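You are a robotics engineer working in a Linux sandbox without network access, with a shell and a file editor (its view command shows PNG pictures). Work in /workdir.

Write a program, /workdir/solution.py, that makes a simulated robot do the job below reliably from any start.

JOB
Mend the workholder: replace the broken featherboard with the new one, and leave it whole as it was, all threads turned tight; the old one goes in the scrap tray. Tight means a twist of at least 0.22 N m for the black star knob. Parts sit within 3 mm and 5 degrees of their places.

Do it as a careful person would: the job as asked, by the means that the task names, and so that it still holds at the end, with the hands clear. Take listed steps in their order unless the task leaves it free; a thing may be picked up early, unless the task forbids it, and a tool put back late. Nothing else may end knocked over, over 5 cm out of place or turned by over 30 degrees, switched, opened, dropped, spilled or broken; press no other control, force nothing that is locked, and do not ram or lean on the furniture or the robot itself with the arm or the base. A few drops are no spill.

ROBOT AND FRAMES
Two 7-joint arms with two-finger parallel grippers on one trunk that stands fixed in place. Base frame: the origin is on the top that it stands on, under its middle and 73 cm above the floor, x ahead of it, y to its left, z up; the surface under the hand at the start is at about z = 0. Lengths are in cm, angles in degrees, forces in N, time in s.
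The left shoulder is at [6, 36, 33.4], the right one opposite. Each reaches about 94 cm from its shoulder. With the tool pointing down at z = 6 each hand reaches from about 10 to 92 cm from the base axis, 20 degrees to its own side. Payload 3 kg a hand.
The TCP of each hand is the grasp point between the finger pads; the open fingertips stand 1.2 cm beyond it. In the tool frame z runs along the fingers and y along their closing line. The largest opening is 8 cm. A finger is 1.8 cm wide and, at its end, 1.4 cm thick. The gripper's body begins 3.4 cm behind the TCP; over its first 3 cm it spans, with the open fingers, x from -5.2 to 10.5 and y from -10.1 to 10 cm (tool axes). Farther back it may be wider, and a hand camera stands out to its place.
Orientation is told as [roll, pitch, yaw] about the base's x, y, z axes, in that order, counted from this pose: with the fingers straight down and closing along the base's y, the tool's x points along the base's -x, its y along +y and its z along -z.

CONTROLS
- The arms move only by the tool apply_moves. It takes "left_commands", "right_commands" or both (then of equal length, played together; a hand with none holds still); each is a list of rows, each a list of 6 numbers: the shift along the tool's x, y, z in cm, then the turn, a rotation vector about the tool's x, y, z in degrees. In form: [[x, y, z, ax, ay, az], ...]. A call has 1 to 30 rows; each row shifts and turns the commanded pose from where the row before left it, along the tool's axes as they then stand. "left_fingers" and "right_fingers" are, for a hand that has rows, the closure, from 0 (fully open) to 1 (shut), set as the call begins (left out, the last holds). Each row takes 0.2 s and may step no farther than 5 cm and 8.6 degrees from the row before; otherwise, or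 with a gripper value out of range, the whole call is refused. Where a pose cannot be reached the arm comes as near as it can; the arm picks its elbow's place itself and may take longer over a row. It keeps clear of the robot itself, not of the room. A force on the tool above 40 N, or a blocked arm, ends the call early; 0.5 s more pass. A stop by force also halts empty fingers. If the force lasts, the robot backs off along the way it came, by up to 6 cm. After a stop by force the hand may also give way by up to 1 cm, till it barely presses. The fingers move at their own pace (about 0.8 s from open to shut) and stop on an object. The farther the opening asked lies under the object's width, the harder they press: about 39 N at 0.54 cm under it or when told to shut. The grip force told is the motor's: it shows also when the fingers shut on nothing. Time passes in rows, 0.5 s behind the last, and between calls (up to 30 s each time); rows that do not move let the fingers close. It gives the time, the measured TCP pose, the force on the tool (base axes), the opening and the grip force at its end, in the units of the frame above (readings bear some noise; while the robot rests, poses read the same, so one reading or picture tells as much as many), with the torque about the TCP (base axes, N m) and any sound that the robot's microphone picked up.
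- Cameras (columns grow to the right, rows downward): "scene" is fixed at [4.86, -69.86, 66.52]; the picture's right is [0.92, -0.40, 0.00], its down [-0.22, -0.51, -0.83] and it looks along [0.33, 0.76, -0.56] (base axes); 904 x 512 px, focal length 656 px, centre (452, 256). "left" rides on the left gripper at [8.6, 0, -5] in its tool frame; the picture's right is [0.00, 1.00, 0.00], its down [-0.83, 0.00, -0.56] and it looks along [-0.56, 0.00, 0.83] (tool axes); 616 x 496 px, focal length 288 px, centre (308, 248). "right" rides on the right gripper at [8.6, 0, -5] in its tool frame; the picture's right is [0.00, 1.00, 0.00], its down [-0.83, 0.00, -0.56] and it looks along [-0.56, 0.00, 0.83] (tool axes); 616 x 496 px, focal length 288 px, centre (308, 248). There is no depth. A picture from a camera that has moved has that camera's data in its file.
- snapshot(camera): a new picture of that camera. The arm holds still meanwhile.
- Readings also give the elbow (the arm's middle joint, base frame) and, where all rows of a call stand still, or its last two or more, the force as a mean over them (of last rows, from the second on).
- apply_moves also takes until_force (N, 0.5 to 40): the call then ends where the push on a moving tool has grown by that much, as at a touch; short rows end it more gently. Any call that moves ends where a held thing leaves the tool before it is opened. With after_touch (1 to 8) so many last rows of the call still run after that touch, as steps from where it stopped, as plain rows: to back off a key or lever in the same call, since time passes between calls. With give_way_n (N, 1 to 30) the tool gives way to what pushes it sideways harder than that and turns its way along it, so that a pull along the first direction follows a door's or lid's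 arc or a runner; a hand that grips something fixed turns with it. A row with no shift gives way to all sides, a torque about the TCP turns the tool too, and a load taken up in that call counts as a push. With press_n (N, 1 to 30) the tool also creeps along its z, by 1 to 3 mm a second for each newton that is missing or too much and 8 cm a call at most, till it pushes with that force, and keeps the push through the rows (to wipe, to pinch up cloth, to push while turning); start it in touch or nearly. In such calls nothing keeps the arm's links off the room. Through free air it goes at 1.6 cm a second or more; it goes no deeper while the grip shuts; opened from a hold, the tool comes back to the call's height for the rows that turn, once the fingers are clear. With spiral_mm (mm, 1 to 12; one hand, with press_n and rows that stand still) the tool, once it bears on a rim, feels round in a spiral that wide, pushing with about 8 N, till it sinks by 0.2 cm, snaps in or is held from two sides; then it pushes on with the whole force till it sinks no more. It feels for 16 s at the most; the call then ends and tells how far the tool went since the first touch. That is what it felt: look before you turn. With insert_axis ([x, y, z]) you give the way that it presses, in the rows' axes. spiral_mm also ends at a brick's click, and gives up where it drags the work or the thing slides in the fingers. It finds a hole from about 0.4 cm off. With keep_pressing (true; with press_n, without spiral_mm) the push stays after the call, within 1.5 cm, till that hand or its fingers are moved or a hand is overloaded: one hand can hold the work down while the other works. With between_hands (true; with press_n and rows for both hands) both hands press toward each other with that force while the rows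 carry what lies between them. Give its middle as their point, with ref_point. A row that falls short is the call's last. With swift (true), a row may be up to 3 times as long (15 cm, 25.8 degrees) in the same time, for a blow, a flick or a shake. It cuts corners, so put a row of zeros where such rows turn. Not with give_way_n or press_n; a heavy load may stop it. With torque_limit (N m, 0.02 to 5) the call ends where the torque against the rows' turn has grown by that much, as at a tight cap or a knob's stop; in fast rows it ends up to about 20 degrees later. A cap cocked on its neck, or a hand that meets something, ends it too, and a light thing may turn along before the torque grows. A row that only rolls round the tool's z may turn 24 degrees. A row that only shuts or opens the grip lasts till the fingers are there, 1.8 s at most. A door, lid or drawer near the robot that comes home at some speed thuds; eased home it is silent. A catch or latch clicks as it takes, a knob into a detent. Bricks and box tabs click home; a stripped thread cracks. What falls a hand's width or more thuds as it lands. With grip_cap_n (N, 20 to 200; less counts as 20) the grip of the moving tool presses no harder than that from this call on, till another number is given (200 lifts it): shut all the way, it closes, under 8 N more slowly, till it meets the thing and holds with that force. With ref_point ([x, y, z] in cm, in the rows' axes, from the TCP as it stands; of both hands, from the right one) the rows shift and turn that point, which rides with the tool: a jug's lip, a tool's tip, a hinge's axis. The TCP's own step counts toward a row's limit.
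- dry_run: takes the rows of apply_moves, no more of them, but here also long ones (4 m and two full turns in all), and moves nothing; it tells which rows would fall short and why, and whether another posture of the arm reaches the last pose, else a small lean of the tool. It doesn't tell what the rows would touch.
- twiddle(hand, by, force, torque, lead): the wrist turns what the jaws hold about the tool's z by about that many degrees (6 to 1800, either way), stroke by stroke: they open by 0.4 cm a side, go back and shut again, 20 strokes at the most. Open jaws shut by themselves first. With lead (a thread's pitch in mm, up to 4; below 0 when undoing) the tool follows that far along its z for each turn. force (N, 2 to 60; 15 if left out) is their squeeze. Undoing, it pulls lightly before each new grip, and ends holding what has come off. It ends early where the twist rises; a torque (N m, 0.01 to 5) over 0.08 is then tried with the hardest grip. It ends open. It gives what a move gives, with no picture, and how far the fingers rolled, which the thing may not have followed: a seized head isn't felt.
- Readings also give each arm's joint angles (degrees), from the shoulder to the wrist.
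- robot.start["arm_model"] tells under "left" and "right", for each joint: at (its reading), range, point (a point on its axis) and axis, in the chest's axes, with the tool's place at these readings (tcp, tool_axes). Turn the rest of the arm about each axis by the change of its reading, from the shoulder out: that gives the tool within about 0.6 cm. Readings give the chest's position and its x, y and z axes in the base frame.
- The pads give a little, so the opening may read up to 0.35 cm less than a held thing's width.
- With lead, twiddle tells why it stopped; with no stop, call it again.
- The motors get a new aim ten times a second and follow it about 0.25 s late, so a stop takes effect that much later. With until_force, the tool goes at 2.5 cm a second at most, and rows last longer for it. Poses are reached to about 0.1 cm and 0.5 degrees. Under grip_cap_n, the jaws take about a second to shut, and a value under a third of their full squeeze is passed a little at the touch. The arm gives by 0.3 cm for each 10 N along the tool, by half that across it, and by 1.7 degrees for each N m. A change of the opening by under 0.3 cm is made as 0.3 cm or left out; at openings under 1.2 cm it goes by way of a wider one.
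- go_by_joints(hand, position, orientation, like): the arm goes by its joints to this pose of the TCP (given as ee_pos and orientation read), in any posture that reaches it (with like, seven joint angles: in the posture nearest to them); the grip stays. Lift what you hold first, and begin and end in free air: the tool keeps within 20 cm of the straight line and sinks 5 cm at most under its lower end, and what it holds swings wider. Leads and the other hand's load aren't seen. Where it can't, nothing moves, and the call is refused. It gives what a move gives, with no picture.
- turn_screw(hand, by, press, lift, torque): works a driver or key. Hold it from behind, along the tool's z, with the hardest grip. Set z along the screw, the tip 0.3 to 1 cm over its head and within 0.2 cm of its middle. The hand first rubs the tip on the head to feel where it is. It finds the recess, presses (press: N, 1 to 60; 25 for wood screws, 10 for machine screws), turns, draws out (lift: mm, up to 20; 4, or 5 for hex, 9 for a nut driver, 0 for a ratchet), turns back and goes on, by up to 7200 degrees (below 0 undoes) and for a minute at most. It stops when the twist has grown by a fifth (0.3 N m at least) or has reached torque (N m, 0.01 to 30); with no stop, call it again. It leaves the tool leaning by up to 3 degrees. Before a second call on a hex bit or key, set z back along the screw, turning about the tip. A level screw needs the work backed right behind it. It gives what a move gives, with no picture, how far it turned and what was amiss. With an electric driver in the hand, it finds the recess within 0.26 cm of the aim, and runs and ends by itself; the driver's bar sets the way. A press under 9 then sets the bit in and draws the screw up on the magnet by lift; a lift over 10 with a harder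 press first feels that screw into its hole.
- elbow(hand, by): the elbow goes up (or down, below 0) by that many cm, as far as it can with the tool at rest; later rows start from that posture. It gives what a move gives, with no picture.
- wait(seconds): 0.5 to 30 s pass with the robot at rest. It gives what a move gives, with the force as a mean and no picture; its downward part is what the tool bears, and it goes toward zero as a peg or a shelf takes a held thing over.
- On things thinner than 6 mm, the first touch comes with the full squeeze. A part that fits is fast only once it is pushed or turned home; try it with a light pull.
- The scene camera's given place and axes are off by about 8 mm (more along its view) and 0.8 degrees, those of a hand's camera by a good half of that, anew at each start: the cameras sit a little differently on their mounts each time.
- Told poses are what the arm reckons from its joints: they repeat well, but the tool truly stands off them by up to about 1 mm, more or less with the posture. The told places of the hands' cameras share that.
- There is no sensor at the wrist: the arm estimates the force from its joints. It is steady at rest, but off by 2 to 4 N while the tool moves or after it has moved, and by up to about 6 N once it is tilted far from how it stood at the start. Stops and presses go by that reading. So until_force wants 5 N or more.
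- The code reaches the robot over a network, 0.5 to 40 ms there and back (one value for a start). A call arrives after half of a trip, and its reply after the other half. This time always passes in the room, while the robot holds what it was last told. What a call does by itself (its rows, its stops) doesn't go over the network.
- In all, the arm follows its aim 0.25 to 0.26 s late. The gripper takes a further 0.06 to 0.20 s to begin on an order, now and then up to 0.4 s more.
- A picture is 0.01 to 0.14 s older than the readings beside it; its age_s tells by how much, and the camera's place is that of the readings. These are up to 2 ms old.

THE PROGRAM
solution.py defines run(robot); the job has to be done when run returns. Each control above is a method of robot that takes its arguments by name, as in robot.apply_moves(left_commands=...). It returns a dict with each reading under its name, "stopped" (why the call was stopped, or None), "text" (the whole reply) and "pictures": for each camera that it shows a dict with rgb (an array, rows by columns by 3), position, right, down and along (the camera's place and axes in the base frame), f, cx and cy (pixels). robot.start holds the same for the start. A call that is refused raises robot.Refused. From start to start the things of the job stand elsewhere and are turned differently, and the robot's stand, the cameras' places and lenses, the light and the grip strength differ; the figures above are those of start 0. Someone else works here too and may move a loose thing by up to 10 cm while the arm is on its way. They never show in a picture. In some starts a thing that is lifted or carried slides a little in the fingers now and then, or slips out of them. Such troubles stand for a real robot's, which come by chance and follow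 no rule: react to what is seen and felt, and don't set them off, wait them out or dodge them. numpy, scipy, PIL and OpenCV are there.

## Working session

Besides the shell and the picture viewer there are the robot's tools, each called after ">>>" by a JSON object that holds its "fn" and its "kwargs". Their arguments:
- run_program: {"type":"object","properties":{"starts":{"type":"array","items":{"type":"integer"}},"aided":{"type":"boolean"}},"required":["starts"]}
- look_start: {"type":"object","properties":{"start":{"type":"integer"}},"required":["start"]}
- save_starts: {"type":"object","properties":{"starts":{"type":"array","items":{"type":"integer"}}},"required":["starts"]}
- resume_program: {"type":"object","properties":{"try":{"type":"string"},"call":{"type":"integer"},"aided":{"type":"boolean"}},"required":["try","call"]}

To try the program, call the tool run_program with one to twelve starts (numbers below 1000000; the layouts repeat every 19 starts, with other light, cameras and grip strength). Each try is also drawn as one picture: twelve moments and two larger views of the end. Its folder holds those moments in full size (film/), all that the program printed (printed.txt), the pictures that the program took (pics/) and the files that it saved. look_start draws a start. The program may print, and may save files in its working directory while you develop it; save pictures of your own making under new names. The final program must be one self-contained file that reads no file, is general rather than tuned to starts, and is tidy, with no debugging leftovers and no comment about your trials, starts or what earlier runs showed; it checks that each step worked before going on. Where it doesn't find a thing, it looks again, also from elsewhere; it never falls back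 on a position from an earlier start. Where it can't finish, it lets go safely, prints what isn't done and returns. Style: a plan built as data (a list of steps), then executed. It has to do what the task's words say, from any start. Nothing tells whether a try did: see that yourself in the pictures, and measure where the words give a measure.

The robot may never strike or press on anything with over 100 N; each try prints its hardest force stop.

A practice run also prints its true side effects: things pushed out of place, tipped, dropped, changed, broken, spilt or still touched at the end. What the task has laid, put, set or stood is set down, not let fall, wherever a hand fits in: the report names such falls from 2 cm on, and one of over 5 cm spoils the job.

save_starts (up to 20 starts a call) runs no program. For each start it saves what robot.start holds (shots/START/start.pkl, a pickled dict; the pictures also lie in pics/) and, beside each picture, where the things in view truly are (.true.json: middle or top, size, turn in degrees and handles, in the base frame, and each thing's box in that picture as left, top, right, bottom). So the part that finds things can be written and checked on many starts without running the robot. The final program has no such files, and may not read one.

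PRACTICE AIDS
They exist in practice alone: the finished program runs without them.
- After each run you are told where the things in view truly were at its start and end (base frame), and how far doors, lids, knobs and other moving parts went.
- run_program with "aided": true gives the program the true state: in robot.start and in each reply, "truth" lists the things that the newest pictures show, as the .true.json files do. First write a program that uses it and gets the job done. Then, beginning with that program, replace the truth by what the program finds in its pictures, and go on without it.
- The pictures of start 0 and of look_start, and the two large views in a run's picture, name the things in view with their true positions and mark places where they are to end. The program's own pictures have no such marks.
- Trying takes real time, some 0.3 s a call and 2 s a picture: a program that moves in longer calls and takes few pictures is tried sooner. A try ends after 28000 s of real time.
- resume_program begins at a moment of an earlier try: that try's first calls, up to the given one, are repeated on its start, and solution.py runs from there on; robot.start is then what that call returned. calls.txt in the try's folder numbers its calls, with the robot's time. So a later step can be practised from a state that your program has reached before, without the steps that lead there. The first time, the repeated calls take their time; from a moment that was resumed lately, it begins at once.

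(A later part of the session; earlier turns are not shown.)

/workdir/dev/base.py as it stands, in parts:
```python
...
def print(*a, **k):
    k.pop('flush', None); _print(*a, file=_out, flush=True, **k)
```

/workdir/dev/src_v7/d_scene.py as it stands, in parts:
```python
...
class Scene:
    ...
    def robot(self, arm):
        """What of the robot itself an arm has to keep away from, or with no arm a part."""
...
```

```bash
cd /workdir && sed -n 1,360p dev/src/e_job.py
```

```text
# ---------------------------------------------------------------- doing the job

FOUND = 0.55         # the rating from which a thing counts as seen
SURE = 0.75          # from which no second look is needed
FAINT = 0.48         # and from which a find is worth a try when there is no better one
AT_ITS_PLACE = 0.25  # how much the colour counts where a thing is expected
STROKE = 240.0       # the turn of one stroke on a knob
TIGHT = 0.5          # N m asked for at the wrist, well above the least that counts as tight
ATTEMPTS = 8
LOOKOUTS = ((0, 0, 22), (35, 0, 22), (0, 70, 5), (0, -70, 5), (0, 0, 0), (35, -70, 5))   # swing, roll and tilt


class Job:
    """The steps of the plan, and the moves that they are made of."""

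    def __init__(self, robot):
        self.robot = robot
        self.arms = [Arm(robot, side) for side in ("left", "right")]
        self.scene = Scene(self.arms)
        self.setbacks = 0   # how often the present step has failed

    # ---- moving about

    def move(self, arm, goal):
        """Takes a hand up, across and down through free air."""
        start, legs = self.scene.crossing(arm, goal)
        if start[2, 3] > arm.aim[2, 3]:
            self.steer(arm, start, 3)
        for end, joints in legs:
            stopped = arm.swing(end, joints)
            self.check_grip(arm)
            if stopped or arm.settle() > 1:
                arm.balked.append(goal)
                raise Trouble(f"the {arm.side} hand did not arrive")
        if end[2, 3] > goal[2, 3]:
            self.steer(arm, goal, 3)

    def rest(self, arm):
        if length(step_between(arm.aim, arm.lookout())) > 3:
            self.move(arm, arm.lookout())

    def travel(self, arm, goal):
        """Moves a hand, with the other one out of the way."""
        for other in self.arms:
            if other is not arm:
                self.rest(other)
        if length(step_between(arm.aim, goal)) > 1.5:
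            self.move(arm, goal)

    def steer(self, arm, goal, stride=2.0):
        """Goes straight to a pose where nothing is expected to be in the way, and corrects any miss."""
        for _ in range(2):
            stopped = arm.glide(goal, stride)
            self.check_grip(arm)
            if stopped:
                raise Trouble(f"the {arm.side} hand was stopped")
            if arm.settle() < SLOP:
                return

    def feel(self, arm, goal, stride, force):
        """Goes straight to a pose, ready to stop at a touch; tells whether there was one."""
        stopped = arm.glide(goal, stride, until_force=force)
        self.check_grip(arm)
        return bool(stopped)

    def lift(self, arm):
        self.steer(arm, hovering(arm.aim), 1.2 if arm.part else 2.5)

    def back_off(self, arm, play=PLAY):
        """Opens the fingers a little and takes them away, slanted ones first along their length."""
        arm.fingers(arm.opening + play)
        if lean(arm.aim) < 170:
            self.steer(arm, arm.aim @ pose(z=-9 * length(arm.aim[:2, 2])))
        self.lift(arm)

    def check_grip(self, arm):
        """Notes a part that has left the fingers as lying right under them."""
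        part = arm.part
        if part and ("left the tool" in (arm.reply["stopped"] or "") or arm.opening < arm.pinch - 0.8):
            frame = arm.tool @ arm.grasp
            frame = pose(*frame[:2, 3], 0, heading(frame[:, 0]))
            part.frame, part.dropped, arm.part = shifted(frame, z=-self.scene.fall(part, frame)), True, None
            raise Trouble(f"the {part.name} left the fingers")

    # ---- looking

    def view_of(self, arm, thing, wish):
        """A view of a thing from near the wished pose, or None if the arm can get none."""
        viewpoint = self.scene.viewpoint(arm, thing, wish)[1]
        if viewpoint is None:
            return None
        self.travel(arm, viewpoint)
        return arm.look(self.scene.blocks(thing))

    @staticmethod
    def over(arm, thing, height, turn=0.0):
        """The pose of a hand right over a thing, turned from the middle of its range."""
        return arm.tool_at(*arm.polar(thing.middle), height, MIDDLE_ROLL + turn)

    def watcher(self, thing):
        """The arm that can best look at a thing."""
        return min(self.arms, key=lambda arm: 5 * (not arm.calibrated)
                   + self.scene.viewpoint(arm, thing, self.over(arm, thing, 24))[0])

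    def find_on_studs(self, views, part, height):
        """The part's best pose on its studs, and its rating; near the given height it is taken to be there."""
        seat, kind = self.scene.seat(part), part.kind
        spins = span(30, 5) if kind is KNOB else (0, 180) if kind.period == 360 else (0,)
        guesses = around(seat, [0], [0], np.arange(0, STUD_TOP - seat[2, 3] + 0.2, 0.2), [0], [0], spins)
        tilt, swing = 3 * (kind.size > 5), 3 * (kind is KNOB)
        frame, score = search(views, kind, guesses, (0.12, 0.12, 0.12, 0, 0, swing),
                              (0.1, 0.1, 0.5, tilt, tilt, 1 + swing), AT_ITS_PLACE)
        if abs(frame[2, 3] - height) < 0.5:
            yaw = heading(frame[:, 0])
            frame = pose(*seat[:2, 3], height, yaw - wrapped(yaw - heading(seat[:, 0]), 180) * (kind is not KNOB))
        return frame, score * (apart(frame, seat) < 0.6)

    def sight(self, arm, thing, wish):
        """Looks at a thing from near the wished pose, and tells whether it is still where it was."""
        view, before = self.view_of(arm, thing, wish), thing.frame
        if view is None:
            raise Trouble(f"no view of the {thing.name}")
        if thing.on_studs:
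            frame, score = self.find_on_studs([view], thing, before[2, 3])
        else:
            spin = (span(30, 5) if thing.kind is KNOB else span(3, 1.5)) * (thing.kind is not WASHER)
            guesses = around(before, span(1.2, 0.3), span(1.2, 0.3), [0], [0], [0], np.unique(spin))
            swing = 5 * (thing.kind is not WASHER)
            frame, score = search([view], thing.kind, guesses, (0.2, 0.2, 0, 0, 0, swing / 2.5),
                                  (1, 1, 0, 0, 0, swing), AT_ITS_PLACE)
            rests = [pose(z=height) for height in {0.0, round(before[2, 3], 1)}]
            moved, better = lying_about([view], thing.kind, before[:3, 3], 13, self.scene.barred(thing), rests)
            if better > score + 0.07 and apart(moved, frame) > 0.5:
                frame, score = moved, better
        if score < FOUND:
            self.hunt(thing)
            return False
        self.scene.locate(thing, frame)
        return apart(frame, before) < 2 and abs(frame[2, 3] - before[2, 3]) < 0.3

    def look_round(self, part, *radii):
        """Looks from three sides for a part that may lie anyhow; notes its likeliest pose and gives the rating."""
        scene, arm = self.scene, self.watcher(part)
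        self.attune(arm)
        wishes = [self.over(arm, part, 24, turn) @ pose(5) for turn in (-100, 0, 100)]
        views = [view for view in (self.view_of(arm, part, wish) for wish in wishes) if view]
        if not views:
            return 0.0
        frame = refine(views, part.kind.shape, part.frame, (1, 1, 0, 0, 0, 5))[0]
        finds = [] if part.on_studs else [(frame, rating(views, part.kind, frame[None])[0] - 0.03)]
        part.on_studs = False
        for radius in radii:
            ground = scene.ground_for(part, radius)
            finds.append(fallen(views, part.kind, ground, part.middle, radius, scene.barred(part)))
            if finds[-1][1] > SURE:
                break
        frame, score = max(finds, key=lambda find: find[1])
        if apart(part.frame, scene.plate.frame) < 25:
            threaded, as_good = self.find_on_studs(views, part, part.seat[2, 3])
            if as_good > max(score - 0.08, FOUND):
                frame, score, part.on_studs = threaded, as_good, True
        if score > FAINT - 0.08:
            scene.locate(part, frame)
        return score

    def hunt(self, thing):
        """Looks for a thing that is not at its place: round about first, then all over the table."""
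        if not isinstance(thing, Part):
            return self.survey([thing])
        last, score = thing.frame, self.look_round(thing, 11, 26)
        if score > SURE and apart(thing.frame, last) < 9:
            return
        best = (min(score, FOUND), thing.frame)
        try:
            while True:
                best = max(best, (self.look_round(thing, 5), thing.frame), key=lambda find: find[0])
                thing.ghosts += (thing.middle,)
                if best[0] > FOUND or len(thing.ghosts) > 3 or self.scan([thing], thing.kind.rests):
                    break
        finally:
            thing.frame, thing.ghosts = best[1], ()
        if best[0] < FAINT:
            raise Trouble(f"the {thing.name} is not found")

    def scan(self, things, rests=(np.eye(4),)):
        """Looks for things from high above, from more and more places; gives those that were not found."""
        scene, views, finds = self.scene, [], {thing: [] for thing in things}
        for number, lookout in enumerate(LOOKOUTS):
            for arm in [self.holder] if self.holder else self.arms:
                self.travel(arm, arm.lookout(*lookout))
                views.append(arm.look())
            for thing in list(finds):
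                for view in views:
                    view.veil(view.own + scene.blocks(thing))
                nearby = number < 2 and scene.plate.frame is not None
                area = (scene.plate.middle, 45) if nearby else (np.array([40.0, 0, 0]), 85)
                finds[thing] += [lying_about([view], thing.kind, *area, scene.barred(thing), rests)
                                 for view in views[-2:]]
                scores = [borne_out(views, thing.kind, *find) for find in finds[thing]]
                if max(scores) > 0.78 - 0.03 * number:
                    scene.locate(thing, finds.pop(thing)[int(np.argmax(scores))][0])
                elif thing is scene.plate:
                    break
            if not finds:
                break
        return list(finds)

    def survey(self, things=None):
        """Finds the things on the table; only the leaflet can be done without."""
        scene = self.scene
        missing = self.scan(things or (scene.plate, scene.leaflet, scene.tray, scene.parts["new featherboard"]))
        if missing and missing != [scene.leaflet]:
            raise Trouble(f"the {missing[0].name} is nowhere to be seen")

    def calibrate(self, arm, thing):
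        """Measures how the camera sits on the hand, and with that the thing, from views all round it."""
        whole = thing is self.scene.plate and self.scene.in_place(self.scene.parts["orange featherboard"])
        kind = ASSEMBLY if whole else thing.kind
        views, alone = [], []
        for turn, aside in ((90, 7), (90, -7), (0, 0), (-90, -7), (-90, 7)):
            view = self.view_of(arm, thing, self.over(arm, thing, 19, turn) @ pose(-2, aside))
            if view:
                guesses = around(thing.frame, span(2, 0.5), span(2, 0.5), span(1.8, 0.6), [0], [0], [0])
                frame, score = search([view], kind, guesses, (0.3, 0.3, 0.4, 0.6, 0.6, 1.5), (1, 1, 1, 1, 1, 2), 0)
                if score > FOUND:
                    views.append(view)
                    alone.append(frame)
        if len(views) < 4:
            raise Trouble(f"too few good views of the {thing.name}")
        frame = thing.frame @ twists(np.mean([step_between(thing.frame, one) for one in alone], 0) * (1, 1, 0, 0, 0, 1))
        mount = twists(np.mean([step_between(view.camera, frame @ inverse(one) @ view.camera)
                                for view, one in zip(views, alone)], 0))
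        for view in views:
            view.camera = view.camera @ mount
        for reaches in ((8, 6, 4, 3, 2), (2, 2, 2)):
            self.scene.locate(thing, frame)
            for view in views:
                view.veil(view.own + self.scene.blocks(thing))
            frame, correction = refine(views, kind.shape, frame, (1, 1, 0, 0, 0, 3), reaches,
                                       (0.6, 0.6, 1, 0.7, 0.7, 0.7))
            mount = mount @ correction
        if min(edge_match([view], kind, frame[None])[0] for view in views) < FOUND:
            raise Trouble(f"the views of the {thing.name} do not agree")
        self.scene.locate(thing, frame)
        arm.mount, arm.calibrated = arm.mount @ mount, True
        if thing is self.scene.plate:
            self.scene.measurer = arm

    def remeasure(self, arm, view):
        """Corrects the workholder's place by a view that shows enough of it."""
        plate = self.scene.plate
        if view and view.share_seen(PLATE, plate.frame) > 0.15:
            frame = refine([view], PLATE.shape, plate.frame, (0.2, 0.2, 0, 0, 0, 0.3), (5, 3, 2, 2))[0]
            self.scene.locate(plate, frame)
            self.scene.measurer = arm

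    def attune(self, arm, for_studs=False):
        """Makes an arm ready for fine work, by the workholder or else by a long part in its reach."""
        scene = self.scene
        if not arm.calibrated:
            things = [scene.plate] + [part for part in scene.parts.values()
                                      if not part.on_studs and part.kind.size > 5 and lean(part.frame) < LEVEL]
            thing = min(things, key=lambda thing: max(abs(arm.polar(thing.middle)[0] - 46), 22))
            if thing is not scene.plate:
                view = self.view_of(arm, thing, self.over(arm, thing, 30))
                if view:
                    frame, score = lying_about([view], thing.kind, thing.frame[:3, 3], 13, scene.barred(thing))
                    scene.locate(thing, frame if score > FOUND else thing.frame)
            self.calibrate(arm, thing)
        if for_studs and arm is not scene.measurer:
            self.remeasure(arm, self.view_of(arm, scene.plate, self.over(arm, scene.plate, 17)))

    def look_in_hand(self, arm):
        """Measures how the held part sits in the fingers, and the workholder if that lies below."""
        view, kind = arm.look(with_part=False), arm.part.kind
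        camera, view.camera = view.camera, inverse(view.tool) @ view.camera
        best = (0.0, None)
        for slide, swing in ((1.25, 9 * (kind.size > 5)), (3.0, 45)):
            along = span(slide + 7 * (kind.size > 5), 0.25)
            guesses = around(arm.grasp, along, [0], np.arange(-0.5, slide, 0.25), [0], span(swing, 3), [0])
            tilt = min(swing, 1)
            grasp, score = search([view], kind, guesses, (0.15, 0.05, 0.15, 0.5 * tilt, 2 * tilt, 0.5),
                                  (0.5, 0.1, 0.5, tilt, 4 * tilt, 1), colour=0)
            best = (score, grasp) if score > best[0] + 0.08 else best
            if best[0] > 0.62:
                break
        if best[0] < 0.45:
            raise Trouble(f"the {arm.part.name} does not sit in the fingers as it should")
        arm.grasp, view.camera = best[1], camera
        if apart(view.tool, self.scene.plate.frame) < 8:
            self.remeasure(arm, view.veil(arm.in_the_way(view.tool) + self.scene.blocks(self.scene.plate)))

    # ---- taking and putting

    def drag_clear(self, part):
        """Slides a part that the fingers cannot get round into the open, under their tips."""
        haul = None if part.on_studs else self.scene.haul(part)
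        if haul is None:
            raise Trouble(f"there is no way to take the {part.name}")
        arm, tool, shift = haul
        self.attune(arm)
        arm.fingers(0)
        self.travel(arm, hovering(tool))
        self.steer(arm, shifted(tool, z=2.5), 1.5)
        if self.feel(arm, shifted(tool, z=-1), 0.3, 6):
            arm.press(5, [arm.aim] * 5 + line_to(arm.aim, shifted(arm.aim, *shift + 0.8 * unit(shift)), 0.2))
            part.frame = shifted(part.frame, *shift)
        self.lift(arm)
        self.hunt(part)

    def approach(self, part, target):
        """Puts open fingers round a part, ready for the way to its target; gives the arm."""
        for _ in range(5):
            hold, stopover = self.scene.route(part, target)
            if hold is None:
                self.drag_clear(part)
                continue
            arm, arm.stopover = hold.arm, stopover
            self.attune(arm, part.on_studs or (target == "studs" and not stopover))
            if lean(part.frame) > LEVEL or self.sight(arm, part, hovering(part.frame @ inverse(hold.grasp))):
                break
        else:
            raise Trouble(f"the {part.name} is not where it was")
        tool = part.frame @ inverse(hold.grasp)
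        if part.on_studs:
            tool[2, 3] = max(tool[2, 3], LOWEST_OVER_STUDS)
        points = part.kind.shape.points(inverse(tool) @ part.frame)
        top = points[np.abs(points[:, 0]) < 1.5, 2].min()
        near = tool @ pose(z=min(top - 2, (5 - tool[2, 3]) / tool[2, 2], -0.5))
        arm.fingers(part.width(hold.grasp) + PLAY)
        self.travel(arm, hovering(near))
        self.steer(arm, near, 1.5)
        if self.feel(arm, tool, 0.4, 9) and np.linalg.norm((arm.tool - tool)[:3, 3]) > 0.35:
            arm.balked.append(tool)
            raise Trouble(f"something is in the way of the {part.name}")
        return arm

    @staticmethod
    def grip(arm, part):
        width = part.width(inverse(arm.aim) @ part.frame)
        arm.fingers(0)
        arm.pinch = arm.opening
        if not -0.6 < arm.pinch - width < (0.6 if part.kind is KNOB else 0.15):
            raise Trouble(f"the fingers did not get the {part.name}, or not it alone")

    def take(self, part, target):
        """Picks a part up for the way to its target; gives the arm."""
        arm = self.approach(part, target)
        if part.on_studs and part.kind is KNOB:
            self.unscrew(arm, part)
        else:
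            self.grip(arm, part)
        from_studs, part.on_studs, part.dropped = part.on_studs, False, False
        arm.part, arm.grasp = part, inverse(arm.tool) @ part.frame
        if from_studs and self.feel(arm, hovering(arm.aim), 0.5, 25):
            raise Trouble(f"the {part.name} does not come off the studs")
        if not from_studs:
            self.lift(arm)
```

```bash
cd /workdir && sed -n 360,690p dev/src/e_job.py
```

```text
            self.lift(arm)
        return arm

    def let_go(self, arm, play=PLAY):
        part, frame = arm.part, arm.tool @ arm.grasp
        if self.scene.fall(part, frame) > 3.5:
            raise Trouble(f"nothing bears the {part.name}")
        part.frame, arm.part = frame, None
        self.back_off(arm, play)

    def bring_over(self, arm, target, places):
        """Carries the held part to above the best of the places, and looks how it is held; gives that place."""
        for measured in (False, True):
            place = self.scene.berth(arm, arm.part, arm.grasp, target, places)[1]
            if place is None:
                raise Trouble(f"the {arm.part.name} cannot go to the {target} as it is held")
            if not measured or np.linalg.norm(step_between(hovering(place @ inverse(arm.grasp)), arm.aim)) > 6:
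                self.travel(arm, hovering(place @ inverse(arm.grasp)))
            if not measured:
                plate = self.scene.plate.frame
                self.look_in_hand(arm)
                drift = self.scene.plate.frame @ inverse(plate) if target == "studs" else np.eye(4)
                places = by_cost((cost + np.abs(frame - place).sum(), drift @ frame) for cost, frame in places)
        return place

    def set_down(self, arm, target, places):
        """Lowers the held part on to one of the places till it touches, and lets go."""
        part = arm.part
        place = self.bring_over(arm, target, places)
        tool, leaning = place @ inverse(arm.grasp), LEVEL < lean(place) < 180 - LEVEL
        self.scene.doubtful.append(block(circle(3, *place[:2, 3], 8), 0, 9))
        self.steer(arm, hovering(tool))
        self.steer(arm, shifted(tool, z=3.5), 1.5)
        blocked = self.feel(arm, shifted(tool, z=0.8), 0.5, 9) and arm.tool[2, 3] > tool[2, 3] + 1.1
        if (blocked or not self.feel(arm, shifted(tool, z=-1.0), 0.2, 6)) and not leaning:
            raise Trouble(f"the {part.name} did not come to rest where it should")
        self.scene.doubtful.pop()
        self.let_go(arm, TRAY_PLAY if target == "tray" else PLAY)
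        part.frame = shifted(place, z=-self.scene.fall(part, place))
        if leaning:
            self.hunt(part)

    def unload(self, arm):
        """Feels the held part down on to a free place, however it sits in the fingers, and lets go."""
        part, frame = arm.part, arm.tool @ arm.grasp
        rest = shifted(frame, *-frame[:2, 3], -part.kind.shape.points(frame)[:, 2].min())
        place = self.scene.berth(arm, part, arm.grasp, "table", self.scene.places(part, "table", rest))[1]
        if place is not None and self.setbacks < ATTEMPTS - 2:
            self.travel(arm, hovering(place @ inverse(arm.grasp)))
        for force in (7, 12):
            if self.scene.fall(part, arm.tool @ arm.grasp) > 0.4:
                self.feel(arm, shifted(arm.aim, z=-arm.aim[2, 3]), 0.3, force)
        self.let_go(arm)

    def slide_on(self, arm):
        """Lowers the held part over the studs; a knob only on to the stud's tip."""
        part = arm.part
        places = self.scene.places(part, "studs")
        if part.kind is KNOB:
            wound_back = MIDDLE_ROLL + arm.sense * 0.4 * STROKE
            places = by_cost((abs(arm.joints_for(frame @ inverse(arm.grasp))[6] - wound_back) / 10, frame)
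                             for _, frame in places)
        place = self.bring_over(arm, "studs", places)
        seat = place @ inverse(arm.grasp)
        tip = shifted(seat, z=STUD_TOP - place[2, 3])
        self.steer(arm, hovering(tip))
        self.steer(arm, shifted(tip, z=0.9), 0.8)
        drift = 0.7 * (arm.aim - arm.tool)[:2, 3]
        self.feel(arm, shifted(tip, *drift, 0.4), 0.2, 8)
        self.feel(arm, shifted(arm.aim, z=-1.2), 0.15, 8)
        sunk = tip[2, 3] - arm.tool[2, 3]
        if (sunk < -0.05 or self.setbacks % 2) if part.kind is KNOB else sunk < 0.5:
            arm.press(8, spiral_mm=4)
            self.check_grip(arm)
        if part.kind is KNOB:
            return
        if arm.tool[2, 3] > tip[2, 3] - 0.5:
            raise Trouble(f"the {part.name} did not go over the studs")
        depth = max(seat[2, 3] - 0.2, LOWEST_OVER_STUDS)
        if arm.tool[2, 3] > depth + 0.3:
            self.feel(arm, shifted(arm.aim, z=depth - arm.aim[2, 3]), 0.4, 14)
        if arm.tool[2, 3] > max(seat[2, 3] + 0.8, 5.1):
            arm.press(10, give_way_n=3)

    # ---- the knobs

    def wind(self, arm, knob, yaw, per_row=24.0, threaded=True, press=None, **options):
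        """Turns the hand about the knob's stud, following its thread; gives why it stopped."""
        start, count = arm.aim, max(int(np.ceil(abs(yaw) / per_row - 1e-6)), 1)
        axis = self.scene.seat(knob)[:3, 3]
        lead = PITCH / 360 * threaded
        path = [turned(start, axis, turn, turn * lead) for turn in np.linspace(0, yaw, count + 1)[1:]]
        stopped = arm.press(press, path) if press else arm.follow(path, **options)
        if threaded:
            done = yaw if not stopped else yaw / 2 + wrapped(heading(arm.tool[:, 0]) - heading(start[:, 0]) - yaw / 2)
            knob.frame = turned(knob.frame, axis, done, done * lead)
        return stopped

    @staticmethod
    def turn_left(arm, way):
        """The yaw that is left to the end of a stroke, anticlockwise (way 1) or clockwise (way -1)."""
        return arm.sense * (MIDDLE_ROLL - arm.joints[6]) + way * STROKE / 2

    def regrip(self, arm, knob, way):
        """Lets go of a knob on its stud, turns back, and takes it again across its flats."""
        arm.fingers(5.2)
        arm.settle()
        yaw = heading(-arm.aim[:, 0])
        yaw += wrapped(heading(knob.frame[:, 0]) - yaw, 60)
        back = -way * 60 * np.floor(-way * self.turn_left(arm, -way) / 60 + 0.4)
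        centred, halfway, ready = (pose(*knob.frame[:3, 3], yaw + share * back) @ pose(z=knob.hold) @ DOWN
                                   for share in (0, 0.5, 1))
        path = line_to(arm.aim, centred, 1) + line_to(centred, halfway, 1, 24) + line_to(halfway, ready, 1, 24)
        if arm.follow(path) or (arm.settle() > SLOP / 2 and arm.glide(ready)):
            raise Trouble(f"the hand is not free round the {knob.name}")
        self.grip(arm, knob)
        across_points = arm.pinch > 4.05
        knob.frame = pose(*knob.frame[:3, 3], heading(arm.aim[:, 0]) + 30 * across_points)

    def on_thread(self, arm):
        """Pulls lightly at the held knob, and tells whether the thread holds it."""
        start, height = arm.aim, arm.tool[2, 3]
        if self.feel(arm, shifted(start, z=0.7), 0.15, 8) and arm.tool[2, 3] < height + 0.3:
            arm.glide(start)
            return True
        return False

    def unscrew(self, arm, knob):
        for _ in range(16):
            self.regrip(arm, knob, 1)
            if self.wind(arm, knob, self.turn_left(arm, 1)):
                raise Trouble(f"the {knob.name} is stuck")
            if knob.frame[2, 3] > STUD_TOP - 0.45:
                grasp = inverse(arm.tool) @ knob.frame
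                if not self.on_thread(arm):
                    knob.frame = arm.tool @ grasp
                    return
        raise Trouble(f"the {knob.name} does not come off")

    def start_thread(self, arm, knob):
        """Turns the held knob on the stud's tip, and makes sure that the thread has taken it."""
        self.wind(arm, knob, self.turn_left(arm, -1), 8, threaded=False, press=5)
        self.check_grip(arm)
        if not self.on_thread(arm):
            raise Trouble(f"the thread did not take the {knob.name}")
        knob.frame = pose(*self.scene.seat(knob)[:2, 3], STUD_TOP - 0.22, heading((arm.tool @ arm.grasp)[:, 0]))
        arm.part, knob.on_studs = None, True

    def screw_down(self, arm, knob):
        """Runs a started knob down its stud till it bears on the washer."""
        for _ in range(16):
            self.regrip(arm, knob, -1)
            near = knob.frame[2, 3] < knob.seat[2, 3] + 0.3 or self.setbacks
            per_row, torque = (10, 0.35) if near else (24, 0.6)
            if "torque" in self.wind(arm, knob, self.turn_left(arm, -1), per_row, torque_limit=torque):
                return
            knob.frame[2, 3] = max(knob.frame[2, 3], knob.seat[2, 3])
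        raise Trouble(f"the {knob.name} does not come to bear")

    def twist_tight(self, arm, knob):
        for _ in range(4):
            self.regrip(arm, knob, -1)
            stopped = arm.call("twiddle", by=480, force=30, lead=10 * PITCH, torque=TIGHT)
            if "rose to the torque" in stopped:
                arm.fingers(5.2)
                self.lift(arm)
                return
            knob.frame = pose(*knob.frame[:2, 3], max(arm.tool[2, 3] - knob.hold, knob.seat[2, 3]),
                              heading(arm.tool[:, 0]))
        raise Trouble(f"the {knob.name} does not get tight")

    # ---- the steps

    def measure_workholder(self):
        scene = self.scene
        holds = [scene.holds(part, part.frame, True) for part in scene.parts.values() if part.on_studs]
        costs = [sum(min([hold.cost for hold in some if hold.arm is arm], default=NO_WAY) for some in holds)
                 for arm in self.arms]
        self.calibrate(self.arms[int(np.argmin(costs))], scene.plate)

    def make_sure_of(self, part):
        arm = self.watcher(part)
        self.sight(arm, part, self.over(arm, part, 24))

    def share_out_table(self):
        self.scene.reserve([part for part in self.scene.parts.values() if part.on_studs and part.kind is not OLD_BOARD])

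    @property
    def holder(self):
        """The arm that holds a part, if any."""
        return next((arm for arm in self.arms if arm.part), None)

    def carry(self, part, target):
        """Gets a part into a hand that can take it to its target, by way of the table if need be; gives the arm."""
        for _ in range(6):
            arm = self.holder or self.take(part, target)
            if not arm.stopover:
                return arm
            self.set_down(arm, "table", arm.stopover)
        raise Trouble(f"the {part.name} does not get to the {target}")

    def to_lay_again(self, part):
        """Whether a part that fell into its place is still to be taken up and set down properly."""
        return part.dropped and self.setbacks < 3 and bool(self.scene.holds(part, part.frame, part.on_studs))

    def put_aside(self, part):
        for _ in range(6):
            if not self.holder and self.scene.lies_ready(part):
                return
            arm = self.holder or self.take(part, "table")
            self.set_down(arm, "table", arm.stopover or self.scene.places(part, "table"))
            if lean(part.frame) < LEVEL:
                return
        raise Trouble(f"the {part.name} does not get to lie flat")

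    def scrap(self, part):
        scene, tray = self.scene, self.scene.tray
        if self.holder or not scene.in_tray(part) or self.to_lay_again(part):
            arm = self.carry(part, "tray")
            self.sight(arm, tray, pose(*tray.frame[:2, 3], 18, heading(tray.frame[:, 0])) @ DOWN)
            self.set_down(arm, "tray", scene.places(part, "tray"))
        arm = min(self.arms, key=lambda arm: 20 * (not arm.calibrated) + apart(arm.aim, part.frame))
        self.sight(arm, tray, self.over(arm, tray, 18))
        self.sight(arm, part, arm.aim)
        if not scene.in_tray(part):
            raise Trouble(f"the {part.name} is not in the tray")

    def fit(self, part):
        if not self.scene.in_place(part) or self.to_lay_again(part):
            arm = self.carry(part, "studs")
            self.slide_on(arm)
            self.let_go(arm)
            part.frame, part.on_studs = self.scene.seat(part), True
            self.sight(arm, part, arm.aim)
        if not self.scene.in_place(part):
            raise Trouble(f"the {part.name} is not in its place")

    def screw_on(self, knob):
        if knob.on_studs:
            arm = self.approach(knob, "studs")
        else:
            arm = self.carry(knob, "studs")
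            self.slide_on(arm)
            self.start_thread(arm, knob)
        self.screw_down(arm, knob)
        self.twist_tight(arm, knob)
        knob.frame = self.scene.seat(knob)
        self.sight(arm, knob, arm.aim)
        if not self.scene.in_place(knob):
            raise Trouble(f"the {knob.name} is not in its place")

    def empty_hands(self):
        if self.holder:
            self.unload(self.holder)

    def withdraw(self):
        for arm in self.arms:
            self.rest(arm)

    def recover(self, part=None):
        """Brings the hands up into free air, and finds out what has become of the part."""
        for arm in self.arms:
            if arm.aim[2, 3] > HOVER - 0.5:
                continue
            if not arm.part:
                self.back_off(arm)
            elif self.feel(arm, hovering(arm.aim), 0.4, 25):
                self.let_go(arm)
        if part and self.setbacks % 2 == 0:
            self.empty_hands()
        if part and self.setbacks == 4:
            self.scan([self.scene.leaflet, self.scene.tray])
        if part and not self.holder:
            self.hunt(part)

    def attempt(self, action, *names):
        """Does a step, trying again after trouble; gives the last trouble if it never worked."""
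        parts = [self.scene.parts[name] for name in names]
        for self.setbacks in range(ATTEMPTS):
            try:
                if self.setbacks:
                    self.recover(*parts)
                getattr(self, action)(*parts)
                return None
            except (Trouble, ValueError, self.robot.Refused) as error:
                trouble = error
        return trouble


PLAN = [
    ("survey",),
    ("measure_workholder",),
    ("make_sure_of", "new featherboard"),
    ("share_out_table",),
    ("put_aside", "rear knob"),
    ("put_aside", "front knob"),
    ("put_aside", "rear washer"),
    ("put_aside", "front washer"),
    ("put_aside", "orange featherboard"),
    ("put_aside", "spacer"),
    ("scrap", "broken featherboard"),
    ("fit", "new featherboard"),
    ("fit", "spacer"),
    ("fit", "orange featherboard"),
    ("fit", "front washer"),
    ("fit", "rear washer"),
    ("screw_on", "front knob"),
    ("screw_on", "rear knob"),
    ("withdraw",),
]


def run(robot):
    job = Job(robot)
    for number, step in enumerate(PLAN):
        trouble = job.attempt(*step)
        if trouble:
            job.attempt("empty_hands")
            job.attempt("withdraw")
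            print(f"Stopped: {trouble}. Not done:", "; ".join(" ".join(rest) for rest in PLAN[number:]))
            return
    print("The workholder is mended.")
```

```bash
cd /workdir && cat dev/harness.py && cat dev/lg.sh dev/tr.sh dev/calls.py
```

```text
# ======== development harness (never in the final file)
import pickle as _pk, time as _tm, traceback as _tb
_log = open("log.txt", "w")
_n = [0, 0]
def _say(*a): print(*a, file=_log, flush=True)
def _r(x, d=2): return np.round(np.asarray(x, float), d).tolist()
def _fr(F): return None if F is None else (_r(F[:3, 3]), round(float(heading(F[:, 0])), 1), round(float(lean(F)), 1))
class _Proxy:
    def __init__(s, robot): s._r = robot; s.start = robot.start; s.Refused = robot.Refused; s.last = robot.start; s.truth = {}
    def __getattr__(s, name):
        def f(**kw):
            try: r = getattr(s._r, name)(**kw)
            except s.Refused as e: _say("!! REFUSED", name, e); raise
            _n[0] += 1
            if name == "snapshot":
                h = kw["camera"]; p = dict(r["pictures"][h]); p["rgb"] = cv2.imencode(".png", p["rgb"])[1]
                d = {k: v for k, v in s.last.items() if k not in ("pictures", "arm_model")}; d["truth"] = r.get("truth", [])
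                j = _JOB[0]; arm = next((a for a in j.arms if a.side == h), None)
                _pk.dump({"pic": p, "read": d, "hand": h, "mount": arm and arm.mount, "lens": arm and arm.lens, "held": arm and arm.part and (arm.part.name, arm.grasp),
                          "frames": {t.name: (t.frame, t.on_studs) for t in [j.scene.plate, j.scene.tray, j.scene.leaflet, *j.scene.parts.values()]}}, open("s%03d.pkl" % _n[1], "wb"))
                _say(f"    #{_n[0]} snap s{_n[1]:03d}"); _n[1] += 1
                for o in r.get("truth", []):
                    if "centre" in o:
                        key = (o["name"], *o["centre"], o["yaw"], o["tilt"])
                        if key not in s.truth: s.truth[key] = 1; _say("      T", *key)
                return r
            h = kw.get("hand") or ("left" if "left_commands" in kw else "right")
            if h + "_ee_pos" in r:
                s.last = r
                o = {k.replace(h + "_", ""): (len(v) if "commands" in k else _r(v, 0 if k == "like" else 2)) for k, v in kw.items() if k not in ("hand", "insert_axis", "orientation")}
                _say(f"    #{_n[0]} {name[:7]} {h[0]} {o} t{r['clock']}", r[h + "_ee_pos"], r[h + "_orientation"], "F", r[h + "_wrist_force"], "Mz", r[h + "_moment"][2], "w", r[h + "_grip_width"], "q", _r(r[h + "_joint angles"], 0), ("STOP " + r["stopped"][:200]) if r["stopped"] else "")
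                x = [l for l in r["text"].split("\n") if not l.startswith(("left_", "right_", "chest", "clock", "left joints", "right joints", "truth")) and l != r["stopped"] and l.strip() and l not in s.truth]
                for l in x:
                    if l.startswith("stops so"): s.truth[l] = 1
                if x: _say("      X", [l[:200] for l in x[:5]])
            return r
        return f
_JOB = [None]
def _trace(cls, name, show=lambda s, a, r: ""):
    orig = getattr(cls, name)
    def f(s, *a, **k):
        lab = name + " " + " ".join(x.name if isinstance(x, Thing) else x.side if isinstance(x, Arm) else x if isinstance(x, str) else "" for x in a)
        t = _tm.process_time()
        if name == "attempt": _JOB[0] = s; _say("==", lab, "call", _n[0])
        try: r = orig(s, *a, **k)
        except (Trouble, ValueError) as e:
            if not getattr(e, "told", 0): e.told = 1; _say("!! TROUBLE in", lab, ":", e if isinstance(e, Trouble) else _tb.format_exc())
            raise
        if name != "attempt" and show: _say("  >", lab, show(s, a, r), "cpu %.1f" % (_tm.process_time() - t))
        return r
    setattr(cls, name, f)
_search = search
def search(views, kind, *a, **k):
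    r = _search(views, kind, *a, **k); _say("      search", _fr(r[0]), round(r[1], 2)); return r
_trace(Job, "attempt")
_trace(Job, "survey", lambda s, a, r: [(t.name, _fr(t.frame)) for t in (s.scene.plate, s.scene.leaflet, s.scene.tray, s.scene.parts["new featherboard"])])
_trace(Job, "calibrate", lambda s, a, r: (_fr(a[1].frame), _r(step_between(np.eye(4), a[0].mount))))
_trace(Job, "sight", lambda s, a, r: (bool(r), _fr(a[1].frame)))
_trace(Job, "hunt", lambda s, a, r: _fr(a[0].frame))
_trace(Job, "look_in_hand", lambda s, a, r: (_r(a[0].grasp[:3, 3]), _r(step_between(DOWN, a[0].grasp)[3:], 1), round(float(lean(DOWN @ a[0].grasp)), 1)))
_trace(Scene, "route", lambda s, a, r: (r[0] and (r[0].arm.side, round(float(r[0].cost), 1), _fr(inverse(r[0].grasp) @ DOWN)), r[1] and _fr(r[1][0][1])))
_trace(Job, "remeasure", lambda s, a, r: _fr(s.scene.plate.frame))
_trace(Job, "look_round", lambda s, a, r: (round(r, 2), a[0].on_studs, _fr(a[0].frame)))
for _m in ("take", "set_down", "slide_on", "unscrew", "start_thread", "screw_down", "twist_tight", "put_aside", "scrap", "fit", "screw_on", "measure_workholder", "recover", "withdraw", "empty_hands", "unload"):
    _trace(Job, _m, None)
_trace(Scene, "haul", lambda s, a, r: ("??", r and (r[0].side, _fr(r[1]), _r(r[2], 1))))
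_by_cost = by_cost
def by_cost(options):
    r = _by_cost(options)
    if r and isinstance(r[0][1], tuple) and len(r[0][1]) == 2 and isinstance(r[0][1][1], list) and (len(r[0][1][1]) > 1 or r[0][0] > 2.5):
        _say("  ?? crossing options", len(r), "cost %.2f" % r[0][0], "legs", len(r[0][1][1]))
    return r
_run = run
def run(robot):
    try: _run(_Proxy(robot))
    except Exception:
        _say(_tb.format_exc()); print(_tb.format_exc()[-600:])
    _say("END")
#!/bin/bash
# lg.sh RUN FROM TO : compact log between call numbers
awk -v a=$2 -v b=$3 '{ if (match($0,/^ +#[0-9]+/)) { n=substr($0,RSTART,RLENGTH); gsub(/[ #]/,"",n); c=n+0 } if (c>=a && c<=b) print }' /workdir/runs/$1/log.txt | sed -E "s/^ +//; s/apply_m //; s/'commands': //; s/[{}',]//g; s/\.0([] ])/\1/g; s/ q \[[^]]*\]/${Q:+&}/; s/STOP stopped in row ([0-9]+) \([a-z]+ hand\):/STOP r\1/; s/the force on the tool changed by as much.*/touch/; s/until_force/uf/; s/ cpu [0-9.]+//; s/ Mz -?0\.[0-2][0-9]?//; s/featherboard/fb/g" | cut -c1-${W:-170}
#!/bin/bash
# tr.sh RUN [FROM TO]: story of troubles
awk -v a=${2:-0} -v b=${3:-9999} '/^ +#[0-9]+/ {c=substr($1,2)+0} c>=a && c<=b && /!!|\?\?|look_round|Traceback|Error/ {print c, $0}' /workdir/runs/$1/log.txt | grep -v 'left the fingers' | sed -E "s/featherboard/fb/g; s/ cpu .*//; s/ +/ /g; s/!! //; s/TROUBLE in //; s/[(),']//g; s/\.0([] ])/\1/g; s/> look_round/LR/" | cut -c1-${W:-120} | head -${N:-40}
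import re,ast,glob
def calls(d):
    out=[]; step=''
    for l in open(d+'/log.txt'):
        if l.startswith('=='): step=l[11:].split(' call')[0]
        m=re.match(r"\s+#(\d+) (\S+) ([lr]) (\{.*?\}) t([\d.]+) (\[.*?\]) (\[.*?\]) F (\[.*?\]) Mz (\S+) w (\S+) q (\[.*?\]) ?(.*)",l)
        if m: out.append(dict(n=int(m[1]),name=m[2],h=m[3],o=ast.literal_eval(m[4]),t=float(m[5]),p=eval(m[6]),r=eval(m[7]),F=eval(m[8]),M=float(m[9]),w=float(m[10]),q=eval(m[11]),stop=m[12],step=step))
    return out
```

```bash
cd /workdir && cat > solution.py <<'EOF'
def run(robot):
    print(robot.start["text"])
    for hand in ("left",):
        r = robot.dry_run(left_commands=[[0, 0, -1.0, 0, 0, 0], [0, 0, -4.0, 0, 0, 0]])
        print("DRY", r["text"])
    print(robot.start.get("arm_model", {}).get("left", {}).get("range"))
    r = robot.apply_moves(left_commands=[[0, 0, -1.0, 0, 0, 0]] * 3)
    print(r["text"])
    robot.snapshot(camera="left")
    robot.snapshot(camera="scene")
EOF
```

```text
(no output)
```

>>> {"fn": "resume_program", "kwargs": {"try": "031_start121", "call": 473, "aided": true}}

```text
start 121: the program ran to its end; ended at 1180 s after 4 calls; force stops 1, the hardest at 40 N; side effects: none; picture: runs/032_start121/film.png
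truly, at the start (base frame, cm): new featherboard middle [20.7, 11.6, 0.7], turned 50.0 degrees; walnut spacer middle [35.5, 40.5, 4.2], turned -90.0 degrees; orange featherboard middle [35.5, 37.1, 5.9], turned -90.0 degrees; thick brass washer middle [35.5, 44.5, 7.0], turned -90.0 degrees; thick brass washer middle [35.5, 36.5, 7.0], turned -90.0 degrees; black star knob middle [35.5, 44.5, 8.7], turned -90.0 degrees; black star knob middle [35.5, 36.5, 8.7], turned -90.0 degrees; broken featherboard middle [35.5, 37.1, 2.5], turned -90.0 degrees; feather scrap top [21.7, 65.9, 0.4], turned -56.0 degrees; featherboard leaflet middle [59.1, 44.5, 13.3], turned -91.0 degrees; scrap tray middle [21.7, 65.9, 1.5], turned -56.0 degrees
truly, at the end (base frame, cm): new featherboard middle [35.5, 37.2, 2.5], turned -90.0 degrees; walnut spacer middle [35.4, 40.5, 4.2], turned -90.0 degrees; orange featherboard middle [35.6, 37.0, 5.9], turned -90.0 degrees; thick brass washer middle [35.4, 44.5, 7.0], turned -142.0 degrees; thick brass washer middle [35.4, 36.5, 7.0], turned 158.0 degrees; black star knob middle [35.5, 36.5, 9.5], turned -83.0 degrees; broken featherboard middle [21.6, 66.2, 1.1], turned -146.0 degrees; featherboard leaflet middle [59.1, 44.5, 13.3], turned -91.0 degrees; scrap tray middle [21.7, 65.9, 1.5], turned -56.0 degrees
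clock: 1179.1
left_ee_pos: [35.35, 36.44, 10.45]
left_orientation: [0.2, -0.5, -141.9]
left_wrist_force: [-3.5, -0.9, 0.9]
left_moment: [0.19, -0.31, 0.12]
left_grip_width: 6.34
left_gripper_force: 0.0
left_joint angles: [-4.7, -10.4, 5.1, 174.8, 5.0, 15.9, -146.4]
left_elbow: [8.38, 35.49, 65.99]
left hand out of reach, approached as far as the arm can: row 1 (row 1: joint 4 at its end (1 is at the shoulder); short by 1.5 cm and 0.0 degrees)
right_ee_pos: [32.94, -11.75, 56.0]
right_orientation: [0.0, 22.1, 41.7]
right_wrist_force: [-1.8, -1.5, 1.0]
right_moment: [0.15, 0.17, 0.17]
right_grip_width: 3.8
right_gripper_force: 0.1
right_joint angles: [42.1, -17.0, -0.1, 100.6, 0.1, 118.5, 0.3]
right_elbow: [5.0, -36.9, 66.0]
left joints allow a turn about the tool's z of: [0.0, 0.0]
chest position: [0.01, -0.0, 33.4]
chest axes: [[1.0, 0.0, 0.0], [0.0, 1.0, 0.0], [0.0, 0.0, 1.0]]
stops so far: 1, the hardest at 40 N
DRY left hand would fall short: row 1, 2 (row 1: joint 4 at its end (1 is at the shoulder); short by 1.0 cm and 0.0 degrees; another posture of the arm reaches the last pose)
[[-164.0, 164.0], [-99.0, 99.0], [-164.0, 164.0], [6.0, 174.0], [-164.0, 164.0], [-33.0, 179.0], [-209.0, 119.0]]
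clock: 1179.8
left_ee_pos: [35.35, 36.44, 10.45]
left_orientation: [0.2, -0.5, -141.9]
left_wrist_force: [-3.6, -0.9, 0.9]
left_moment: [0.19, -0.32, 0.12]
left_grip_width: 6.34
left_gripper_force: 0.0
left_joint angles: [-4.7, -10.4, 5.1, 174.8, 5.0, 15.9, -146.4]
left_elbow: [8.38, 35.49, 65.99]
left hand out of reach, approached as far as the arm can: row 1 (row 1: joint 4 at its end (1 is at the shoulder); short by 1.0 cm and 0.0 degrees)
right_ee_pos: [32.94, -11.75, 56.0]
right_orientation: [0.0, 22.1, 41.7]
right_wrist_force: [-1.7, -1.5, 1.0]
right_moment: [0.15, 0.19, 0.17]
right_grip_width: 3.8
right_gripper_force: 0.0
right_joint angles: [42.1, -17.0, -0.1, 100.6, 0.1, 118.5, 0.3]
right_elbow: [5.0, -36.9, 66.0]
left joints allow a turn about the tool's z of: [0.0, 0.0]
chest position: [0.01, -0.0, 33.4]
chest axes: [[1.0, 0.0, 0.0], [0.0, 1.0, 0.0], [0.0, 0.0, 1.0]]
stops so far: 1, the hardest at 40 N
```

```bash
cd /workdir && ls runs | grep -E "start(7|26|45|64|83|102|121)$"; grep -n "== attempt screw_on" runs/028_start83/log.txt; n=$(grep "== attempt screw_on front" runs/028_start83/log.txt | awk '{print $NF}'); Q=1 W=210 dev/lg.sh 028_start83 $n $((n+42))
```

```text
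007_start7
010_start7
011_start7
016_start7
023_start26
024_start64
028_start83
030_start102
031_start121
032_start121
484:== attempt screw_on front knob call 322
561:== attempt screw_on rear knob call 386
#322 snap s039
T thick brass washer 35.5 44.6 7 81 0
search ([35.43 44.58 6.68] -89.9 0.0) 0.92
> sight left rear washer  (True ([35.46 44.55 6.6] -89.9 0.0))
== attempt screw_on front knob call 322
> route front knob studs ((left 0 ([-0 -0 2.2] 60 0.0)) None)
#323 go_by_j l position: [25.5 1.53 13.5] like: [60 -3 -0 157 -0 25 -149] t654 [25.51 1.53 13.53] [0.2 0.1 150.1] F [-0.4 0.7 -0.6] w 3.84 q [51 -3 10 157 1 25 -150] 
#324 snap s040
search ([25.4 1.49 0] 90.7 0.0) 0.73
search ([25.4 1.49 0] 30.6 0.0) 0.73
> sight left front knob  (True ([25.4 1.49 0] 90.7 0.0))
#325 l 1 fingers: 0.38 t656.9 [25.51 1.55 13.52] [0.2 0.1 150.1] F [-0.8 0.4 -0.6] w 4.93 q [51 -3 10 157 1 25 -150] 
#326 l 6 t658.7 [25.42 1.46 4.94] [0 -0.2 150.7] F [-1.9 3 1.8] Mz 0.33 w 4.93 q [52 14 7 155 -8 11 -143] 
#327 l 7 uf: 9 t660.6 [25.44 1.48 2.18] [0 -0.2 150.7] F [-1.4 3.2 0.4] Mz 0.36 w 4.93 q [54 20 4 154 -11 6 -141] 
#328 l 1 fingers: 1 t661.7 [25.44 1.48 2.18] [0 -0.2 150.7] F [-1.5 3.1 0.3] Mz 0.36 w 3.75 q [54 20 4 154 -11 6 -141] 
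#329 l 10 t664.3 [25.38 1.55 13.51] [0 -0.2 150.6] F [-0.6 0.6 -1.4] w 3.75 q [47 -3 14 157 2 26 -150] 
#330 go_by_j l position: [35.47 36.52 13.5] like: [-36 -24 46 173 37 29 65] t670.4 [35.47 36.54 13.52] [-0.1 -0.1 89.9] F [0.1 2.2 0.9] w 3.75 q [-36 -24 46 173 37 29 64] 
#331 snap s041
T black star knob 35.5 36.5 12.7 -150 0
search ([0.06 0.05 2.17] -120 179.8) 0.63
> remeasure left  ([35.44 40.6 -0] -89.9 0.0)
> look_in_hand left ([0.06 0.05 2.17] [-0.1 0.2 -60] 0.2)
#332 l 1 t672.9 [35.51 36.62 13.5] [-0.1 -0.1 89.8] F [-0.3 2 1.1] w 3.75 q [-36 -24 46 173 37 29 64] 
#333 l 3 t674 [35.5 36.67 11.46] [0 -0.1 90.3] F [-1.5 1.7 0.6] Mz 0.32 w 3.75 q [-39 -17 49 173 35 22 66] 
#334 l 3 uf: 8 t675.2 [35.53 36.67 10.9] [0 -0.1 90.3] F [-0.9 2.7 -0.1] w 3.75 q [-40 -15 50 173 34 20 66] 
#335 l 8 uf: 8 t676.8 [35.52 36.56 10.32] [0 -0.2 90.3] F [-0.5 2.9 1.3] Mz 0.32 w 3.75 q [-41 -13 50 173 33 18 67] STOP r6 touch
#336 l 30 press_n: 5 t683.4 [35.52 36.51 10.22] [0.2 -0.1 -142.4] F [3.7 -0.7 6.2] w 3.75 q [-6 -10 7 175 5 15 -147] 
#337 l 5 uf: 8 t684.2 [35.52 36.53 10.22] [0.2 -0.2 -142.2] F [0 -0.2 3.9] w 3.75 q [-23 -10 28 174 19 16 -156] STOP r2 touch
#338 l 1 t685 [35.52 36.53 10.22] [0.3 -0.2 -142] F [1.5 1.9 0.1] w 3.75 q [-23 -10 28 174 19 16 -156] 
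#339 l 1 fingers: 0.35 t685.9 [35.52 36.53 10.21] [0.3 -0.2 -142] F [0.2 1.8 0.7] w 5.15 q [-23 -10 28 174 19 16 -156] 
#340 l 12 t688.9 [35.45 36.58 10.28] [0.1 0 98.9] F [-0.1 2.3 0.8] w 5.15 q [-65 -33 84 169 68 36 53] 
#341 l 1 fingers: 1 t690.3 [35.48 36.6 10.32] [0 0 98.3] F [2.1 -0.6 -0.6] w 3.75 q [-65 -33 84 169 68 36 52] 
#342 l 10 torque_limit: 0.6 t692.8 [35.49 36.51 10.25] [0.1 0.1 -118.6] F [1.8 1 0] w 3.75 q [-37 -12 46 174 31 17 -140] 
#343 l 1 fingers: 0.35 t694.2 [35.44 36.64 10.23] [0.1 0.1 -118.6] F [-1.3 2 0.8] w 5.24 q [-37 -12 46 174 31 17 -140] 
#344 l 9 t696.5 [35.38 36.61 10.25] [0 -0.1 61.6] F [0.7 1.5 0.7] w 5.24 q [-63 -27 81 170 63 30 19] 
#345 l 1 fingers: 1 t697.9 [35.48 36.54 10.26] [-0.1 0 61.4] F [2 0.2 -0.3] w 3.75 q [-63 -27 81 170 63 30 19] 
#346 l 8 torque_limit: 0.6 t700.1 [35.53 36.6 10.2] [0 -0.1 -122.4] F [1.5 -2.6 -0.4] w 3.75 q [-38 -12 46 173 30 17 -144] 
#347 l 1 fingers: 0.35 t701.4 [35.53 36.6 10.19] [0 -0.1 -122.5] F [-0.7 0 -0.5] w 5.24 q [-38 -12 46 173 30 17 -144] 
#348 l 13 t704.6 [35.39 36.58 10.2] [0 0.2 118.3] F [0.4 1 -0.3] Mz 0 w 5.24 q [-66 -36 85 169 71 38 71] 
#349 l 1 fingers: 1 t705.7 [35.43 36.68 10.19] [-0.1 0.2 118.1] F [2.9 4.7 0.1] w 3.75 q [-66 -35 86 169 71 38 70] 
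#350 l 10 torque_limit: 0.6 t708.3 [35.46 36.44 10.13] [0 0 -117.5] F [1.3 -1.9 1.6] w 3.75 q [-38 -12 47 173 30 17 -139] 
#351 l 1 fingers: 0.35 t709.7 [35.46 36.43 10.12] [-0.1 0 -117.5] F [1 2.4 1.1] w 5.24 q [-38 -12 47 173 30 17 -138] 
#352 l 9 t712 [35.43 36.64 10.04] [0.1 -0.1 63.2] F [0.3 0.9 0.8] w 5.24 q [-64 -26 81 170 62 29 21] 
#353 l 1 fingers: 1 t713.2 [35.51 36.59 10.06] [0.1 -0.1 62.8] F [2.4 0 -0.2] w 3.75 q [-64 -25 81 170 61 29 21] 
#354 l 8 torque_limit: 0.6 t715.3 [35.49 36.54 10] [0.1 0 -122.8] F [3.3 0.4 0.2] w 3.75 q [-36 -11 45 174 29 16 -143] 
#355 l 1 fingers: 0.35 t716.2 [35.4 36.58 10] [0 -0.2 -122.8] F [-0.1 1.8 -0.9] w 5.24 q [-36 -11 44 174 29 16 -143] 
#356 l 12 t719.2 [35.41 36.61 10.01] [0.2 0.2 117.5] F [-1.5 2 -1.3] w 5.24 q [-67 -34 86 168 70 37 70] 
#357 l 1 fingers: 1 t720.6 [35.46 36.65 9.99] [0.1 0.2 117.3] F [-0.4 2.5 -0.1] w 3.75 q [-67 -34 86 168 70 37 70] 
#358 l 10 torque_limit: 0.6 t723.1 [35.45 36.47 9.92] [0.3 0.1 -118.3] F [1.4 -3.3 1.2] w 3.75 q [-37 -11 46 174 30 16 -139] 
#359 l 1 fingers: 0.35 t724.5 [35.45 36.46 9.92] [0.2 0.1 -118.4] F [0.2 2.2 0.8] w 5.24 q [-37 -11 46 174 30 16 -139] 
#360 l 9 t726.9 [35.42 36.67 9.96] [0 0 63] F [-1.3 2.3 2.2] w 5.24 q [-64 -24 80 170 61 28 21] 
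#361 l 1 fingers: 1 t728.6 [35.52 36.67 9.99] [-0.1 -0.1 62.9] F [1 0.2 3.6] w 3.75 q [-64 -24 80 170 61 28 21] 
#362 l 8 torque_limit: 0.6 t730.7 [35.45 36.46 9.93] [0 0.1 -123.4] F [-1.5 -2.4 6.1] w 3.75 q [-36 -11 44 174 28 16 -143] 
#363 l 1 fingers: 0.35 t732.5 [35.45 36.46 9.93] [0 0 -123.3] F [0.3 2.6 0.4] w 5.24 q [-36 -11 44 174 28 16 -143] 
#364 l 12 t735.5 [35.4 36.74 9.84] [0 0.1 116.8] F [-0.9 2.9 -0.3] w 5.24 q [-67 -32 86 169 69 34 70] 
```

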